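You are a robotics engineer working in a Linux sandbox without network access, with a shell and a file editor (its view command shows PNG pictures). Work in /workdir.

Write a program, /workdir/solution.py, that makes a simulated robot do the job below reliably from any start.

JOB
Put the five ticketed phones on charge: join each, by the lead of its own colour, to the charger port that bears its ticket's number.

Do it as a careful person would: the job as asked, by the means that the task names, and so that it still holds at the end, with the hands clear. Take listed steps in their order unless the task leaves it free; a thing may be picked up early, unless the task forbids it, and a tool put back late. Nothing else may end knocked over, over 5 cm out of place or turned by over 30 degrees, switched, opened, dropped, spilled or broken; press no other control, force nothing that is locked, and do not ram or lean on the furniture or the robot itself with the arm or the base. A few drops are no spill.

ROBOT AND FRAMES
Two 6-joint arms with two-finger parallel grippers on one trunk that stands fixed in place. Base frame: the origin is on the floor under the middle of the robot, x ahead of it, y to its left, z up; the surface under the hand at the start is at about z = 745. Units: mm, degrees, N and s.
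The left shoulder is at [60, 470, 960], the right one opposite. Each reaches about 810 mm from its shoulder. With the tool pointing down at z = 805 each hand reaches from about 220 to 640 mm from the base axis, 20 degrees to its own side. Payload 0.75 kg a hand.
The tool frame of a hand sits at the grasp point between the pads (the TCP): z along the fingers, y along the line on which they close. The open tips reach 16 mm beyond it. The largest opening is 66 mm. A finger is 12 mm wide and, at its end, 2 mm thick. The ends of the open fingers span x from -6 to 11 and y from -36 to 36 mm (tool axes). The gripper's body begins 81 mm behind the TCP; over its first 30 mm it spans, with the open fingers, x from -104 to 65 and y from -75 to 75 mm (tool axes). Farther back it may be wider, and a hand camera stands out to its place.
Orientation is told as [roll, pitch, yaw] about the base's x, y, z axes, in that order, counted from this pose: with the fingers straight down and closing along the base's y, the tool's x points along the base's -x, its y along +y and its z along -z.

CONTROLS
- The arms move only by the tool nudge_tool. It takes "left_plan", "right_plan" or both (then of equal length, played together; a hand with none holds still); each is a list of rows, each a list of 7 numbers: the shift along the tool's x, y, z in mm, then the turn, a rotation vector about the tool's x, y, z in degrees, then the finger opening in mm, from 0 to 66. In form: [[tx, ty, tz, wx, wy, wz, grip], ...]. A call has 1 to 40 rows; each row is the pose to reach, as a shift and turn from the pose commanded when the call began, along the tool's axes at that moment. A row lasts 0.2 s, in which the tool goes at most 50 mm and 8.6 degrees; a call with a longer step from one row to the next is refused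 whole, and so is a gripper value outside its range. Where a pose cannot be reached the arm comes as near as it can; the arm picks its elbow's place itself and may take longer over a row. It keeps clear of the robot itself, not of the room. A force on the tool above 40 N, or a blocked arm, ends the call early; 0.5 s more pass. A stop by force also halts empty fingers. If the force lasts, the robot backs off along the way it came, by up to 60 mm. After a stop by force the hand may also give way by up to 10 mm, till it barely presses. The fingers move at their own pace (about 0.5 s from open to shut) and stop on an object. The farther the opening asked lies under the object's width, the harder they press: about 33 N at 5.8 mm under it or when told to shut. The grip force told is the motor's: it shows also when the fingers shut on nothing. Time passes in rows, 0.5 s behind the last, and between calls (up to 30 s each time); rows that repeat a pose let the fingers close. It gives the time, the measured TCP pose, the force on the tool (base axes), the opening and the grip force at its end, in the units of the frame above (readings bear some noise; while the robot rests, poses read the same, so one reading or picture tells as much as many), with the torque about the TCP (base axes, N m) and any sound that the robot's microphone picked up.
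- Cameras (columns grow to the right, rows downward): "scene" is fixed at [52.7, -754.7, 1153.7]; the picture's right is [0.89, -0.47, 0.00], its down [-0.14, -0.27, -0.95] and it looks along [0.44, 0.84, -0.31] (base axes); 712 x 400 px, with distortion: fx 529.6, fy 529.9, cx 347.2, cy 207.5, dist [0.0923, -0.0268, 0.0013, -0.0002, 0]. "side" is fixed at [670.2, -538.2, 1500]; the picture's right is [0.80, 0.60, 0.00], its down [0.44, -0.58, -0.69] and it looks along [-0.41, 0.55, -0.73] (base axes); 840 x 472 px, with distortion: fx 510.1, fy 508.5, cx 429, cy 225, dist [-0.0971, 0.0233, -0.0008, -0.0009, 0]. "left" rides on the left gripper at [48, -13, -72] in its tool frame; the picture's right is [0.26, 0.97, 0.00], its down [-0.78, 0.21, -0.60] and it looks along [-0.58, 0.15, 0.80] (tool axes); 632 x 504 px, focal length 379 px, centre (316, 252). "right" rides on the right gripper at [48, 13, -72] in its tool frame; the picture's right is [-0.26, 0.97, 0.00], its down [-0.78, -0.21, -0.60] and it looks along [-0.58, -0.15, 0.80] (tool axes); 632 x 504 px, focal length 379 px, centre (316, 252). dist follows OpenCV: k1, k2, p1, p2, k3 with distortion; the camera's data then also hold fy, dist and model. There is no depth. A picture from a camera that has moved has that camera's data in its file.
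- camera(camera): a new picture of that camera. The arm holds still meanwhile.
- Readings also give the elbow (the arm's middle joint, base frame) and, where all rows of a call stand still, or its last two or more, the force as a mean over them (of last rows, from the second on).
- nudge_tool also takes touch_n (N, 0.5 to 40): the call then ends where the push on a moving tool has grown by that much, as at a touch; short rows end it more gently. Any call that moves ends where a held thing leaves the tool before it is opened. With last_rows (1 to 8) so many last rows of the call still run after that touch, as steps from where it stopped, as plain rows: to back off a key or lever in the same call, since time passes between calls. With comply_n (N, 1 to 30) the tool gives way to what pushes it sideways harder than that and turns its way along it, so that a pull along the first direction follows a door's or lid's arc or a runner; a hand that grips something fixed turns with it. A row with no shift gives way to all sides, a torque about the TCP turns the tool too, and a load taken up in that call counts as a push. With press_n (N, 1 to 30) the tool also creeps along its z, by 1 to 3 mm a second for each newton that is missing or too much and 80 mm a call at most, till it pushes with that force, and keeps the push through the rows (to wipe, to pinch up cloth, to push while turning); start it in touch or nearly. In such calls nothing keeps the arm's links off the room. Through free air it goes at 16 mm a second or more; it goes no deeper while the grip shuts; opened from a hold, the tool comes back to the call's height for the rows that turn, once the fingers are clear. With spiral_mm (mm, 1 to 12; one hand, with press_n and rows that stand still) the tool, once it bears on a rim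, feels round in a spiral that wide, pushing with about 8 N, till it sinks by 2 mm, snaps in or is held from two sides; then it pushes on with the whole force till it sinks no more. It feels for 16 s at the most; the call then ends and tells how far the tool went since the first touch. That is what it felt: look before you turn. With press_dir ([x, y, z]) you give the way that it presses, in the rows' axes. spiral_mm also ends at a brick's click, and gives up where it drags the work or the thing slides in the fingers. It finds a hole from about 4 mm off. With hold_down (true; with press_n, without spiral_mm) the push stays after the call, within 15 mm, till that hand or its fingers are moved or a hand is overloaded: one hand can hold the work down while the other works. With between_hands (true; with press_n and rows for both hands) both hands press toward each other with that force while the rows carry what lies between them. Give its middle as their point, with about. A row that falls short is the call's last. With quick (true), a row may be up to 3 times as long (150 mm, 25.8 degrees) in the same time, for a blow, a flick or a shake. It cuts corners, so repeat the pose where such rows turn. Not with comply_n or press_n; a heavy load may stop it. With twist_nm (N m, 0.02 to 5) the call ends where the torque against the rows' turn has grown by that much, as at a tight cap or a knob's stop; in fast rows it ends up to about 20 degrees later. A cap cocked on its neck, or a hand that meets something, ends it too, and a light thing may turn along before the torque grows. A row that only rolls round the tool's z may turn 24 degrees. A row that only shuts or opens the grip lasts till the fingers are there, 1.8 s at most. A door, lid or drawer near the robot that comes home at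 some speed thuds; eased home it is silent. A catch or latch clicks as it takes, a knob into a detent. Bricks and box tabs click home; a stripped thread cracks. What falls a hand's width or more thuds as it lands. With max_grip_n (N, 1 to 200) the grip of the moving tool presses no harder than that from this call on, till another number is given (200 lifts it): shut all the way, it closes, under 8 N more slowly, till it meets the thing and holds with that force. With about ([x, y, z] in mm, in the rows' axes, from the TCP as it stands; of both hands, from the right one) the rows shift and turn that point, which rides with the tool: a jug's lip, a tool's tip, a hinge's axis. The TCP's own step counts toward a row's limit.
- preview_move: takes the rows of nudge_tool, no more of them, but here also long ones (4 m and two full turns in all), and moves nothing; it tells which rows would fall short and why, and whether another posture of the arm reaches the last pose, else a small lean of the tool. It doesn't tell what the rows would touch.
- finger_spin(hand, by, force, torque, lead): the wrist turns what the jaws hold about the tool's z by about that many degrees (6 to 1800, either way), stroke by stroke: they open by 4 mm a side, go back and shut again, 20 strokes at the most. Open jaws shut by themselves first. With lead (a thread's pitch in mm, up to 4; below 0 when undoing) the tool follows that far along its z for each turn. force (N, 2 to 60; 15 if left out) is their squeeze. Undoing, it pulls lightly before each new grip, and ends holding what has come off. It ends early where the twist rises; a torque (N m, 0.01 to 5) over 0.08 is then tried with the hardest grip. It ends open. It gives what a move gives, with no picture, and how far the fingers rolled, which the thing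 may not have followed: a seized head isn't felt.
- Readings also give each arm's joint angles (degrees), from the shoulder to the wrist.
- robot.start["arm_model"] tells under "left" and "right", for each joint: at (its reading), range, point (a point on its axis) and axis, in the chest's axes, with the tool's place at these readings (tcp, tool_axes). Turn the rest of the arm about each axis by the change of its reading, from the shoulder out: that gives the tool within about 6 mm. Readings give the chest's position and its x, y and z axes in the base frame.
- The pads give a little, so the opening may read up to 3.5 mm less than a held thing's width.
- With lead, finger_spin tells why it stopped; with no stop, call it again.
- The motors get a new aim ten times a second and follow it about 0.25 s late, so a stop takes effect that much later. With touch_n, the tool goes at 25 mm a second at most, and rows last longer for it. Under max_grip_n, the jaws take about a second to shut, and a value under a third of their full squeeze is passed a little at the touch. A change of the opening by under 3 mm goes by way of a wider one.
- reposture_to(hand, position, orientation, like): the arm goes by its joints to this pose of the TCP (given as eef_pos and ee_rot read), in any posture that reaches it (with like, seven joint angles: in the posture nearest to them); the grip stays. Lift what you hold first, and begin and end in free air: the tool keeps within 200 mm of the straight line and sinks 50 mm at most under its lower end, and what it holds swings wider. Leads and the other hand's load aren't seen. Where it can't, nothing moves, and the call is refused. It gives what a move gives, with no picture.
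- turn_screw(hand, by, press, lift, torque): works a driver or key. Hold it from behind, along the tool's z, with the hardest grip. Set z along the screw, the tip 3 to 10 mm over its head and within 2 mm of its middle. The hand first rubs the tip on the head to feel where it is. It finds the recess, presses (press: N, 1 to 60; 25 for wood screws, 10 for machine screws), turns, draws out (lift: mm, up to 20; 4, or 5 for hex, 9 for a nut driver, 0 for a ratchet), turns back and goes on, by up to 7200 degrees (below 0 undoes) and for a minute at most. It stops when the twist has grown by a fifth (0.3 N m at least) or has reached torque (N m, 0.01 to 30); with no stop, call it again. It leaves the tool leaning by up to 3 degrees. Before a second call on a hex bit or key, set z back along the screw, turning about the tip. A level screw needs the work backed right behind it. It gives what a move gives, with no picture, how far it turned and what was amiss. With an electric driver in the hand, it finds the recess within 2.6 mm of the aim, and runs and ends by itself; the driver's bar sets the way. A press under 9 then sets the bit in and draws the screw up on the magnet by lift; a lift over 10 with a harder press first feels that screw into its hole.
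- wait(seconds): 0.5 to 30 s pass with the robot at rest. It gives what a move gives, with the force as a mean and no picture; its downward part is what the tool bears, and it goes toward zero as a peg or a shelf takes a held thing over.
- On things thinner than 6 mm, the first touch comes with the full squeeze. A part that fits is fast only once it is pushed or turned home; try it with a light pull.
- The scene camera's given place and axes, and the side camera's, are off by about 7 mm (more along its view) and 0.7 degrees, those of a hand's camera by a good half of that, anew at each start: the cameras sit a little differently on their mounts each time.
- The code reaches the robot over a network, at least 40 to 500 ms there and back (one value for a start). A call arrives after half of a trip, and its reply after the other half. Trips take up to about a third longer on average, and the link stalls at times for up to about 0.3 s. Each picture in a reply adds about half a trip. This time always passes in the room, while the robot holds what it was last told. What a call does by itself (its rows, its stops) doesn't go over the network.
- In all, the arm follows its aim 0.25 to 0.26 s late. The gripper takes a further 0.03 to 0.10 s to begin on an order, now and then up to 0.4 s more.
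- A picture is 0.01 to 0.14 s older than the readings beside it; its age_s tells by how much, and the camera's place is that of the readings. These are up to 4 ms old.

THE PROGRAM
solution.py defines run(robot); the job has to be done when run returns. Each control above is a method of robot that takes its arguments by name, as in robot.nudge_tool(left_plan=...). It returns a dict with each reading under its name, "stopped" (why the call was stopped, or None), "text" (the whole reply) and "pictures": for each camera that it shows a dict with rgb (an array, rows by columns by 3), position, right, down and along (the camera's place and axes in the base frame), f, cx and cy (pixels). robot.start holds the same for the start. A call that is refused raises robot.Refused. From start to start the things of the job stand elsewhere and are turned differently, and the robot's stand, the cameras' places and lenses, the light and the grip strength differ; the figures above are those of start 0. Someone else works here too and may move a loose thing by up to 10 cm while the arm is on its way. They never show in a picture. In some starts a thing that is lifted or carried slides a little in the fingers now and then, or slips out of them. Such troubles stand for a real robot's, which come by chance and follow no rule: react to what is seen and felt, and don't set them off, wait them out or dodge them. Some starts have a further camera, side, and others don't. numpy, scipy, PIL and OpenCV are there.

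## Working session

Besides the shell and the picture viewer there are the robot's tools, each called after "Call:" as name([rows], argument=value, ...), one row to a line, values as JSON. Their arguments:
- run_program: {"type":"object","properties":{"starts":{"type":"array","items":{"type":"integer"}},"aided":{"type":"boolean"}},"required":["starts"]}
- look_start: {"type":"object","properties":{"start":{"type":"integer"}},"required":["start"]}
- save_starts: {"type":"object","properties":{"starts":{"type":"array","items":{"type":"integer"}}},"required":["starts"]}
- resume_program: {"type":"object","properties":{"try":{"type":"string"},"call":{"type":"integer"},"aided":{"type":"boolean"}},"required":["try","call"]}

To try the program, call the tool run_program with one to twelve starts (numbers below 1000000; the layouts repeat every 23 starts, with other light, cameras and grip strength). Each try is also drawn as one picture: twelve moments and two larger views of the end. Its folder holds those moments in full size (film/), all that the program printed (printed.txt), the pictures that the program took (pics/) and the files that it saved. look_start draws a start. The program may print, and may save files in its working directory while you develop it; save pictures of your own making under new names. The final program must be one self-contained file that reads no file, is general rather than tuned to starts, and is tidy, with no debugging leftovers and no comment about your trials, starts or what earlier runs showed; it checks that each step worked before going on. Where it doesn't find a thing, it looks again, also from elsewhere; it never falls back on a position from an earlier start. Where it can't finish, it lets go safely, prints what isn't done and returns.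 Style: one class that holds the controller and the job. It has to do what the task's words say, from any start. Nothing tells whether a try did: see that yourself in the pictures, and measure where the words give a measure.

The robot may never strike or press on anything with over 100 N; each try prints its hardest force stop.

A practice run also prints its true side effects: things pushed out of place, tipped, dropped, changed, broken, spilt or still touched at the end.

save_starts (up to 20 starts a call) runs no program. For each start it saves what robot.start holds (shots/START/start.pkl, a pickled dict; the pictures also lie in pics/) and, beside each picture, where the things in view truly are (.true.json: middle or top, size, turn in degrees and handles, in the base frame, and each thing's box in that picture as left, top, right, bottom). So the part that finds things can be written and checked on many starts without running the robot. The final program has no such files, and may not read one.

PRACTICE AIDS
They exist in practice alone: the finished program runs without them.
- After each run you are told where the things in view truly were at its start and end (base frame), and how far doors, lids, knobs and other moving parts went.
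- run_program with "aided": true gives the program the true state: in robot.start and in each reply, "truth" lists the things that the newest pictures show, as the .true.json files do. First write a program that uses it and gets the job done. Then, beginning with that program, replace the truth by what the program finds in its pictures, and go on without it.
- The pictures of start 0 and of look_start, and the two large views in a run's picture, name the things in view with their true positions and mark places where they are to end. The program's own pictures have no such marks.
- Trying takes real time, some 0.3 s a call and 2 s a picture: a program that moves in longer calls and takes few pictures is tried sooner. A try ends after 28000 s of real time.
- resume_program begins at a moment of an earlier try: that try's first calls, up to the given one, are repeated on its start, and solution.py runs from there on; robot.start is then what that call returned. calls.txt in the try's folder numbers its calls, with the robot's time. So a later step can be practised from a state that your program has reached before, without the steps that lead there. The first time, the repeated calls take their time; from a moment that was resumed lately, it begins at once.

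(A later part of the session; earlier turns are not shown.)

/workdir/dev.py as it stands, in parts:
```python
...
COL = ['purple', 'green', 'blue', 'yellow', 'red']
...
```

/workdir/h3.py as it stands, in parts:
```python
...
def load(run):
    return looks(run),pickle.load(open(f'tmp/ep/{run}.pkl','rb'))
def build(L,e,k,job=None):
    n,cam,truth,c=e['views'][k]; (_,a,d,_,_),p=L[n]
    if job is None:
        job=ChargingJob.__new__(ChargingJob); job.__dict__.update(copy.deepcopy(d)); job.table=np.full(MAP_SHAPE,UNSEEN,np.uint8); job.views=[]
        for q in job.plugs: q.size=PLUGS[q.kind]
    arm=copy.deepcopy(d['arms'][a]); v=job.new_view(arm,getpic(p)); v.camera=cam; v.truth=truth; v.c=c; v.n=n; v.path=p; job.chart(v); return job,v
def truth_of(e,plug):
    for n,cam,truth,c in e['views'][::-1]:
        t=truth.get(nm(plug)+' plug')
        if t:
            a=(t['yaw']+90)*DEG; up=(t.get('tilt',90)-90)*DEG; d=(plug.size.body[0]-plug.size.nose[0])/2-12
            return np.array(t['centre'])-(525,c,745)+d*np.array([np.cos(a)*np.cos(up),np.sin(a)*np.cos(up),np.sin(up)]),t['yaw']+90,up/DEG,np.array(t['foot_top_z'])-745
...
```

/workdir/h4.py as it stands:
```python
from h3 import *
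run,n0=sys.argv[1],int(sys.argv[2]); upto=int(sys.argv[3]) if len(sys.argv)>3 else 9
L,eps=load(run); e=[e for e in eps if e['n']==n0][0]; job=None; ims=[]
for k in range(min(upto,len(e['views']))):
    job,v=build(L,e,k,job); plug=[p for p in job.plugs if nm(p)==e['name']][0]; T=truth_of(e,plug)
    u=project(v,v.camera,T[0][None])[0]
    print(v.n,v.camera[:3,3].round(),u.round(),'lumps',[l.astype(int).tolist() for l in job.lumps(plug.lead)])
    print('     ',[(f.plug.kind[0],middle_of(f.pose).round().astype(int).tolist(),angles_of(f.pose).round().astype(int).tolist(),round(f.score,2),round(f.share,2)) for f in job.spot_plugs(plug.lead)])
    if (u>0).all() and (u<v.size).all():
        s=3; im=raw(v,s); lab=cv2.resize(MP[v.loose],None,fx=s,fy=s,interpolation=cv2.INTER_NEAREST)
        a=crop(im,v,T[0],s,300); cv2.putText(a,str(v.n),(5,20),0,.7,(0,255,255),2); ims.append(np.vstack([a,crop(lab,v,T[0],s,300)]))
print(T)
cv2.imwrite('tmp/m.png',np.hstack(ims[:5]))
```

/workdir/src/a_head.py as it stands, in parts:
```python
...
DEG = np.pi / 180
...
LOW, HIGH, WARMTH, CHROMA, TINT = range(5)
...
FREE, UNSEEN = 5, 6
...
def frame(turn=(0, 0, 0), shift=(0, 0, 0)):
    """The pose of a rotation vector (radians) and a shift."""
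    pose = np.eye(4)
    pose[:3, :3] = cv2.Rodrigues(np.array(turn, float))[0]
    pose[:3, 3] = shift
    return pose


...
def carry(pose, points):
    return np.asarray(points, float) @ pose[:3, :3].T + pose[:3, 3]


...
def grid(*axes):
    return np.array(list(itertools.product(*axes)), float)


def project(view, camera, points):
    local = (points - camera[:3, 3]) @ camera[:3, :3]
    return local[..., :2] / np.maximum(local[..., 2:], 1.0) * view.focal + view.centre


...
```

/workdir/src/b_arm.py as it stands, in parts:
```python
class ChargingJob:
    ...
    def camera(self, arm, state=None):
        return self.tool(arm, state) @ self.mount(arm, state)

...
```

View /workdir/tmp/m.png

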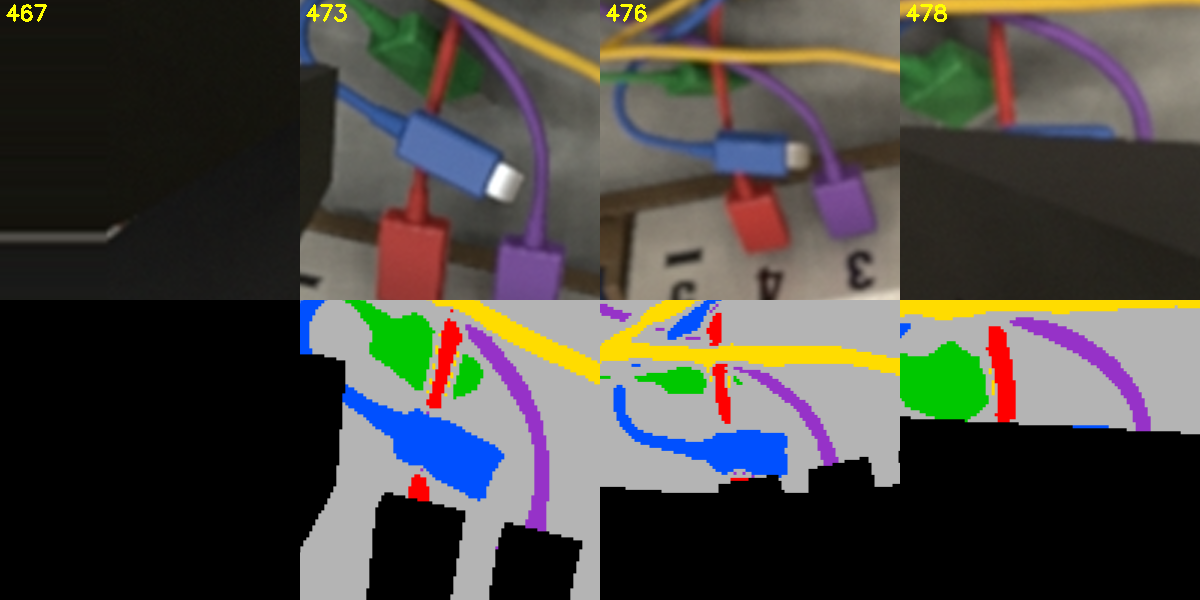

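```bash
cd /workdir && python h4.py 016_start3 217 5 | sed 's/np.float64//g' | cut -c1-330; cp tmp/m.png tmp/m1.png; python h4.py 016_start9 653 5 | sed 's/np.float64//g' | cut -c1-330; python - <<'EOF'
import cv2,numpy as np
a,b=cv2.imread('tmp/m1.png'),cv2.imread('tmp/m.png'); w=max(a.shape[1],b.shape[1])
pad=lambda x:np.pad(x,((0,0),(0,w-x.shape[1]),(0,0)))
cv2.imwrite('tmp/m.png',cv2.resize(np.vstack([pad(a),pad(b)]),None,fx=.8,fy=.8,interpolation=cv2.INTER_AREA))
EOF
```

```text
219 [-206.   74.  200.] [113.  68.] lumps [[-126, -2, 4], [-140, 6, 4], [-166, 44, 4], [-174, 58, 4]]
      [('l', [-126, -2, 5], [0, 11, -42], (0.96), (0.86)), ('s', [-172, 52, 11], [90, -39, 130], (0.77), (0.38)), ('s', [-140, 6, 8], [0, -7, 165], (0.68), 0.0)]
221 [-239.   76.  304.] [170.  86.] lumps [[-150, 380, 4], [-126, -2, 4], [-140, 10, 34], [-134, 378, 4], [-118, 376, 4], [-166, 374, 4], [-154, 18, 50]]
      [('l', [-126, -2, 5], [0, 17, -42], (0.92), (0.84)), ('s', [-150, 380, 4], [0, -3, 173], (0.61), 0.0), ('s', [-145, 16, 40], [0, -45, 118], (0.56), 0.0)]
223 [-181.    3.  302.] [284.  28.] lumps [[-150, 380, 4], [-126, -2, 4], [-134, 378, 4], [-140, 6, 34], [-118, 376, 4], [-166, 374, 4], [-168, 48, 4]]
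      [('l', [-127, -2, 4], [0, -1, -42], (0.93), (0.92)), ('s', [-171, 51, 7], [90, 3, 124], (0.69), (0.36)), ('l', [-139, 4, 6], [0, -7, 169], (0.66), 0.0), ('s', [-150, 380, 4], [0, -3, 173], (0.61), 0.0)]
225 [-302.    2.  303.] [255. 184.] lumps [[-150, 380, 4], [-126, -2, 4], [-134, 378, 4], [-140, 6, 26], [-118, 376, 4], [-166, 374, 4], [-166, 46, 4]]
      [('l', [-127, -2, 4], [0, -1, -42], (0.93), (0.92)), ('s', [-173, 53, 6], [89, -4, 123], (0.67), (0.59)), ('s', [-150, 380, 4], [0, -3, 173], (0.61), 0.0), ('l', [-164, 44, 8], [90, 0, 107], (0.53), 0.0)]
227 [-181.  164.  302.] [ 24. -51.] lumps [[-126, -2, 4], [-140, 6, 26], [-136, 380, 4], [-52, 380, 4], [-36, 450, 4], [-84, 468, 4], [-120, 378, 4]]
      [('l', [-127, -2, 4], [0, -1, -42], (0.93), (0.92)), ('l', [-130, 380, 6], [0, 7, -175], (0.65), (0.29)), ('s', [-48, 385, 4], [0, 0, -105], (0.58), 0.0), ('l', [-85, 451, 15], [0, -7, -176], (0.51), 0.0), ('s', [-84, 463, 4], [0, 0, -165], (0.5), 0.0)]
(array([-145.95,  -10.9 ,    5.23]), -73.0, -4.0, array([-1., 10.]))
656 [-122. -285.  198.] [332. 126.] lumps [[-58, -288, 4], [-92, -246, 4], [-70, -276, 4], [-80, -260, 4]]
      [('s', [-64, -286, 4], [0, 4, 140], (0.81), 0.0), ('s', [-73, -268, 8], [90, -7, 124], (0.51), (0.35))]
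658 [-157. -282.  302.] [336. 125.] lumps [[-60, -286, 4], [-76, -284, 42], [-112, -220, 4], [-126, -522, 4], [-122, -546, 4], [-48, -298, 4], [-98, -238, 4]]
      [('s', [-64, -286, 4], [0, 4, 140], (0.81), 0.0), ('s', [-124, -533, 4], [-1, 3, 94], (0.52), (0.48))]
660 [-182. -298.  300.] [364. 155.] lumps [[-60, -286, 4], [-76, -288, 50], [-120, -564, 4], [-130, -194, 4], [-124, -522, 4], [-120, -208, 4], [-110, -222, 4]]
      [('s', [-73, -282, 19], [0, -14, 146], (0.62), 0.0), ('s', [-57, -293, 4], [0, 2, -53], (0.79), (0.55)), ('s', [-125, -561, 4], [0, 0, -88], (0.59), 0.0)]
662 [-303. -296.  303.] [382. 263.] lumps [[-158, -148, 4], [-58, -290, 4], [-162, -132, 4], [-164, -116, 4], [-120, -564, 4], [-130, -194, 4], [-124, -522, 4]]
      [('s', [-56, -294, 3], [0, 1, -51], (0.76), (0.72)), ('s', [-164, -126, 4], [0, 0, 107], (0.6), 0.0), ('s', [-125, -561, 4], [0, 0, -88], (0.59), 0.0)]
664 [-181. -139.  301.] [184. 194.] lumps [[-58, -290, 4], [-162, -136, 4], [-164, -118, 4], [-120, -564, 4], [-64, 58, 4], [-158, -152, 4], [-96, 10, 4]]
      [('s', [-56, -294, 3], [0, 1, -51], (0.76), (0.72)), ('s', [-109, 0, 5], [0, -7, -135], (0.6), 0.0), ('s', [-125, -561, 4], [0, 0, -88], (0.59), 0.0), ('s', [-157, -134, 4], [0, -4, 92], (0.58), 0.0), ('s', [-80, 39, 8], [90, 14, 64], (0.57), 0.0)]
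(array([ -56.96, -293.4 ,    4.  ]), -53.0, 0.0, array([0., 8.]))
```

View /workdir/tmp/m.png

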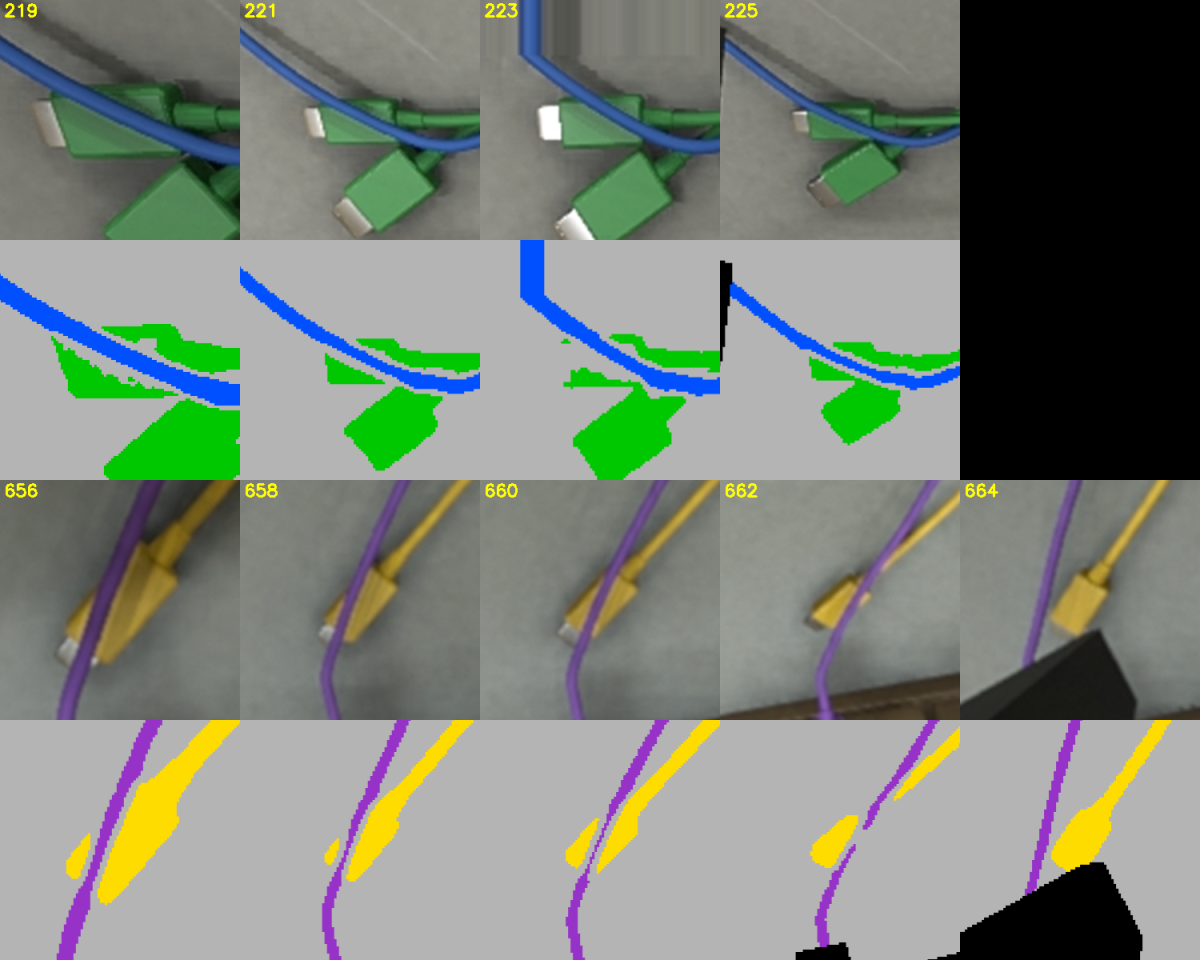

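```bash
cd /workdir && awk '/^CK 309/,/^CK 362/' runs/016_start3/notes.txt | grep -E "CK|found|leg|spot|grip|fit|SETB|held" | cut -c1-150 | head -24; python h4.py 016_start3 326 4 | sed 's/np.float64//g' | cut -c1-300
```

```text
CK 309 t544 ADVANCE small green
   fit [-142.2  -21.9    3.7] [ -0.2   0.1 -74.7] q 0.62 m 0.82 
 found small green [-142.2  -21.9    3.7] [ -0.2   0.1 -74.7] flat TRUE [-142.4  -22.4    5. ] yaw -73.0 tilt 86 z[-1. 10.]
 leg left relay cost 9.0 grip 4.5 [-63.1  -3.4  13. ] [ 0.   0.  10.2] 15 CABLE cpu 0.1
 leg left relay cost 8.5 grip 4.0 [-68.1  -4.5  13. ] [ 0.   0.  16.6] 15 CABLE cpu 0.1
 spot [-220.  -110.     3.8] [  0.    0.  -29.8] cpu 0.0
   fit None
 grip 0 -> 3.0 20.3 F [-1.2  1.1  0.5]
 spot [-220.  -110.     3.8] [  0.    0.  -29.8] cpu 0.0
 grip 15.0 -> 15.4 0.3 F [2.7 2.7 2. ]
CK 326 t580 ADVANCE small green
   fit None
   fit [-303.2 -106.5    4.1] [   0.5    0.1 -111.5] q 0.79 m 0.79 
   fit None
   fit None
   fit None
   fit None
   fit None
   fit None
   fit None
   fit None
   fit None
   fit None
   fit None
329 [-303.  -91.  200.] [307. -18.] lumps [[-276, -98, 4], [-278, -82, 4]]
      [('l', [-277, -100, 6], [0, -3, -85], (0.91), (0.57))]
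331 [-334.  -91.  305.] [320.  31.] lumps [[-278, -94, 4], [-298, -94, 4], [-282, -52, 4]]
      [('s', [-299, -95, 5], [1, 1, -112], (1.0), (0.9)), ('l', [-277, -100, 5], [0, -3, -85], (0.84), (0.62)), ('s', [-285, -49, 4], [0, 4, 77], (0.71), (0.31))]
333 [-366.  -84.  202.] [324. 129.] lumps [[-278, -94, 4], [-302, -92, 50], [-284, -52, 11]]
      [('l', [-277, -100, 6], [0, -7, -85], (0.84), (0.66)), ('s', [-285, -58, 8], [0, 3, -90], (0.56), (0.31)), ('s', [-304, -93, 56], [0, -46, -123], (0.53), 0.0)]
335 [-300.  -68.  306.] [268. -15.] lumps [[-282, -92, 11], [-302, -92, 50], [-284, -52, 11]]
      [('l', [-277, -100, 5], [0, -3, -85], (0.84), (0.55)), ('s', [-285, -58, 8], [0, 3, -90], (0.56), (0.31)), ('s', [-304, -93, 56], [0, -46, -123], (0.53), 0.0)]
(array([-298.9 ,  -96.98,    5.51]), 250.0, -9.0, array([-1., 12.]))
```

View /workdir/tmp/m.png

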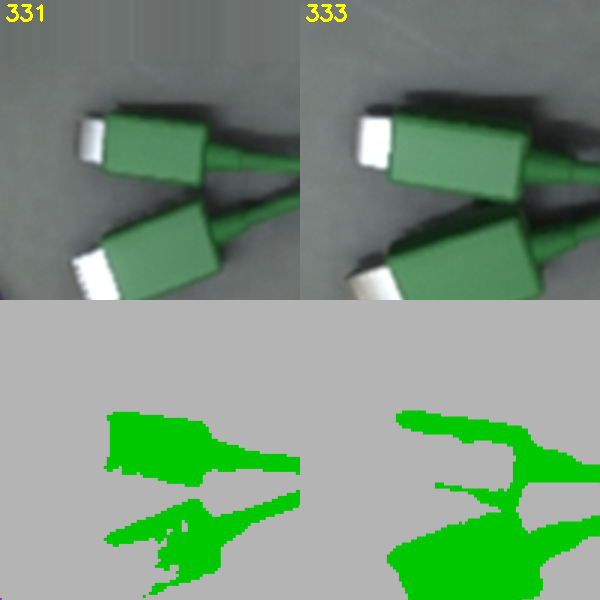

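```bash
cd /workdir && cat > h5.py <<'EOF'
from h3 import *
import matplotlib; matplotlib.use('Agg'); import matplotlib.pyplot as plt
P={k:[] for k in range(5)}; Bk={k:[] for k in range(5)}; rng=np.random.default_rng(0)
for run in ['016_start%d'%s for s in (0,1,2,3,4,7,9,10)]:
    L,eps=load(run)
    for e in eps:
        for k in range(min(2,len(e['views']))):
            job,v=build(L,e,k)
            high=v.channels[HIGH]; ch=v.channels[CHROMA]
            for plug in job.plugs:
                T=truth_of(dict(views=[e['views'][k]]),plug)
                if T is None or plug.seated: continue
                pose=frame((0,0,T[1]*DEG),T[0]); pts=carry(pose,grid(np.arange(-7,7.1,2),(-2,0,2),(1,)))
                u=np.round(project(v,v.camera,pts)).astype(int)
                if (u<0).any() or (u>=v.size).any() or np.linalg.norm(T[0]-v.camera[:3,3])>420: continue
                near=v.loose[max(u[:,1].min()-4,0):u[:,1].max()+5,max(u[:,0].min()-4,0):u[:,0].max()+5]
                if ((near!=FREE)&(near!=plug.lead.number)).any(): continue
                d=(v.hue[u[:,1],u[:,0]]-plug.lead.hue/DEG+180)%360-180
                P[plug.lead.number].append(np.c_[d,ch[u[:,1],u[:,0]]/(high[u[:,1],u[:,0]]+.2),0*d+int(run[9:])])
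            far=cv2.dilate(np.uint8(v.loose!=FREE),np.ones((17,17)))==0; idx=np.argwhere(far)
            if len(idx):
                idx=idx[rng.integers(len(idx),size=600)]
                for lead in job.leads:
                    d=(v.hue[idx[:,0],idx[:,1]]-lead.hue/DEG+180)%360-180; Bk[lead.number].append(np.c_[d,ch[idx[:,0],idx[:,1]]/(high[idx[:,0],idx[:,1]]+.2)])
    print(run,[round(l.hue/DEG) for l in job.leads],[a.white for a in job.arms])
fig,ax=plt.subplots(2,3,figsize=(15,9))
for k in range(5):
    a=ax.flat[k]; b=np.vstack(Bk[k]); p=np.vstack(P[k]); a.plot(b[:,0],b[:,1],'k.',ms=1); a.scatter(p[:,0],p[:,1],c=p[:,2],s=2,cmap='rainbow',zorder=3); a.set_xlim(-50,50); a.set_ylim(0,.8); a.set_title(COL[k]); a.grid()
    d=np.linspace(-24,24,99); a.plot(d,.223/(np.cos(d*DEG)-2*np.abs(np.sin(d*DEG))),'g')
plt.tight_layout(); plt.savefig('tmp/m.png',dpi=85)
EOF
python h5.py
```

```text
Traceback (most recent call last):
  File "/workdir/h5.py", line 2, in <module>
    import matplotlib; matplotlib.use('Agg'); import matplotlib.pyplot as plt
    ^^^^^^^^^^^^^^^^^
ModuleNotFoundError: No module named 'matplotlib'
```

View /workdir/tmp/m.png

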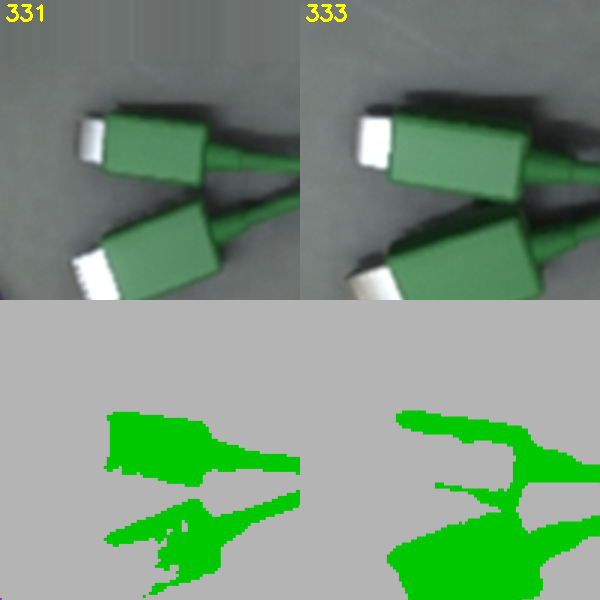

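```bash
cd /workdir && python - <<'EOF'
s=open('h5.py').read().replace("import matplotlib; matplotlib.use('Agg'); import matplotlib.pyplot as plt\n","")
s=s[:s.index('fig,ax')]+'''pickle.dump((P,Bk),open('tmp/col.pkl','wb'))
ims=[]
for k in range(5):
    im=np.full((400,400,3),255,np.uint8); X=lambda d,c:(int(200+d*4),int(399-c*500))
    for d in range(-40,41,10): cv2.line(im,X(d,0),X(d,.8),(220,220,220))
    for c in np.arange(.1,.8,.1): cv2.line(im,X(-50,c),X(50,c),(220,220,220))
    for d,c in np.vstack(Bk[k]): cv2.circle(im,X(d,c),0,(0,0,0),-1)
    for d,c,s in np.vstack(P[k]): cv2.circle(im,X(d,c),1,[(255,0,0),(0,160,0),(0,0,255),(255,0,255),(0,160,255),0,0,(160,160,0),0,(120,0,120),(0,100,100)][int(s)],-1)
    for d in np.linspace(-24,24,299): cv2.circle(im,X(d,.223/(np.cos(d*DEG)-2*np.abs(np.sin(d*DEG)))),0,(0,200,0),-1)
    cv2.putText(im,COL[k],(5,20),0,.7,(0,0,0),2); ims.append(im)
ims.append(0*im); cv2.imwrite('tmp/m.png',np.vstack([np.hstack(ims[:3]),np.hstack(ims[3:])]))
'''
open('h5.py','w').write(s)
EOF
python h5.py
```

```text
016_start0 [-92, 127, -138, 45, 1] [array([118.6 , 117.4 , 107.93], dtype=float32), array([143.21, 137.01, 122.47], dtype=float32)]
016_start1 [-92, 127, -138, 45, 1] [array([108.87, 106.37,  98.41], dtype=float32), array([115.25, 109.33, 101.11], dtype=float32)]
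016_start2 [-92, 128, -138, 45, 1] [array([123.27, 121.29, 118.07], dtype=float32), array([111.51, 112.34, 107.05], dtype=float32)]
016_start3 [-92, 128, -138, 45, 1] [array([129.19, 128.76, 120.29], dtype=float32), array([137.09, 142.4 , 138.34], dtype=float32)]
016_start4 [-91, 128, -138, 44, 1] [array([115.4 , 118.65, 112.41], dtype=float32), array([126.43, 130.48, 124.25], dtype=float32)]
016_start7 [-90, 126, -138, 46, 1] [array([139.62, 132.45, 117.  ], dtype=float32), array([150.61, 146.51, 130.13], dtype=float32)]
016_start9 [-90, 127, -139, 45, 1] [array([141.81, 156.59, 153.6 ], dtype=float32), array([139.58, 144.19, 136.76], dtype=float32)]
016_start10 [-92, 127, -138, 45, 1] [array([122.85, 118.16, 103.76], dtype=float32), array([148.02, 139.78, 121.16], dtype=float32)]
```

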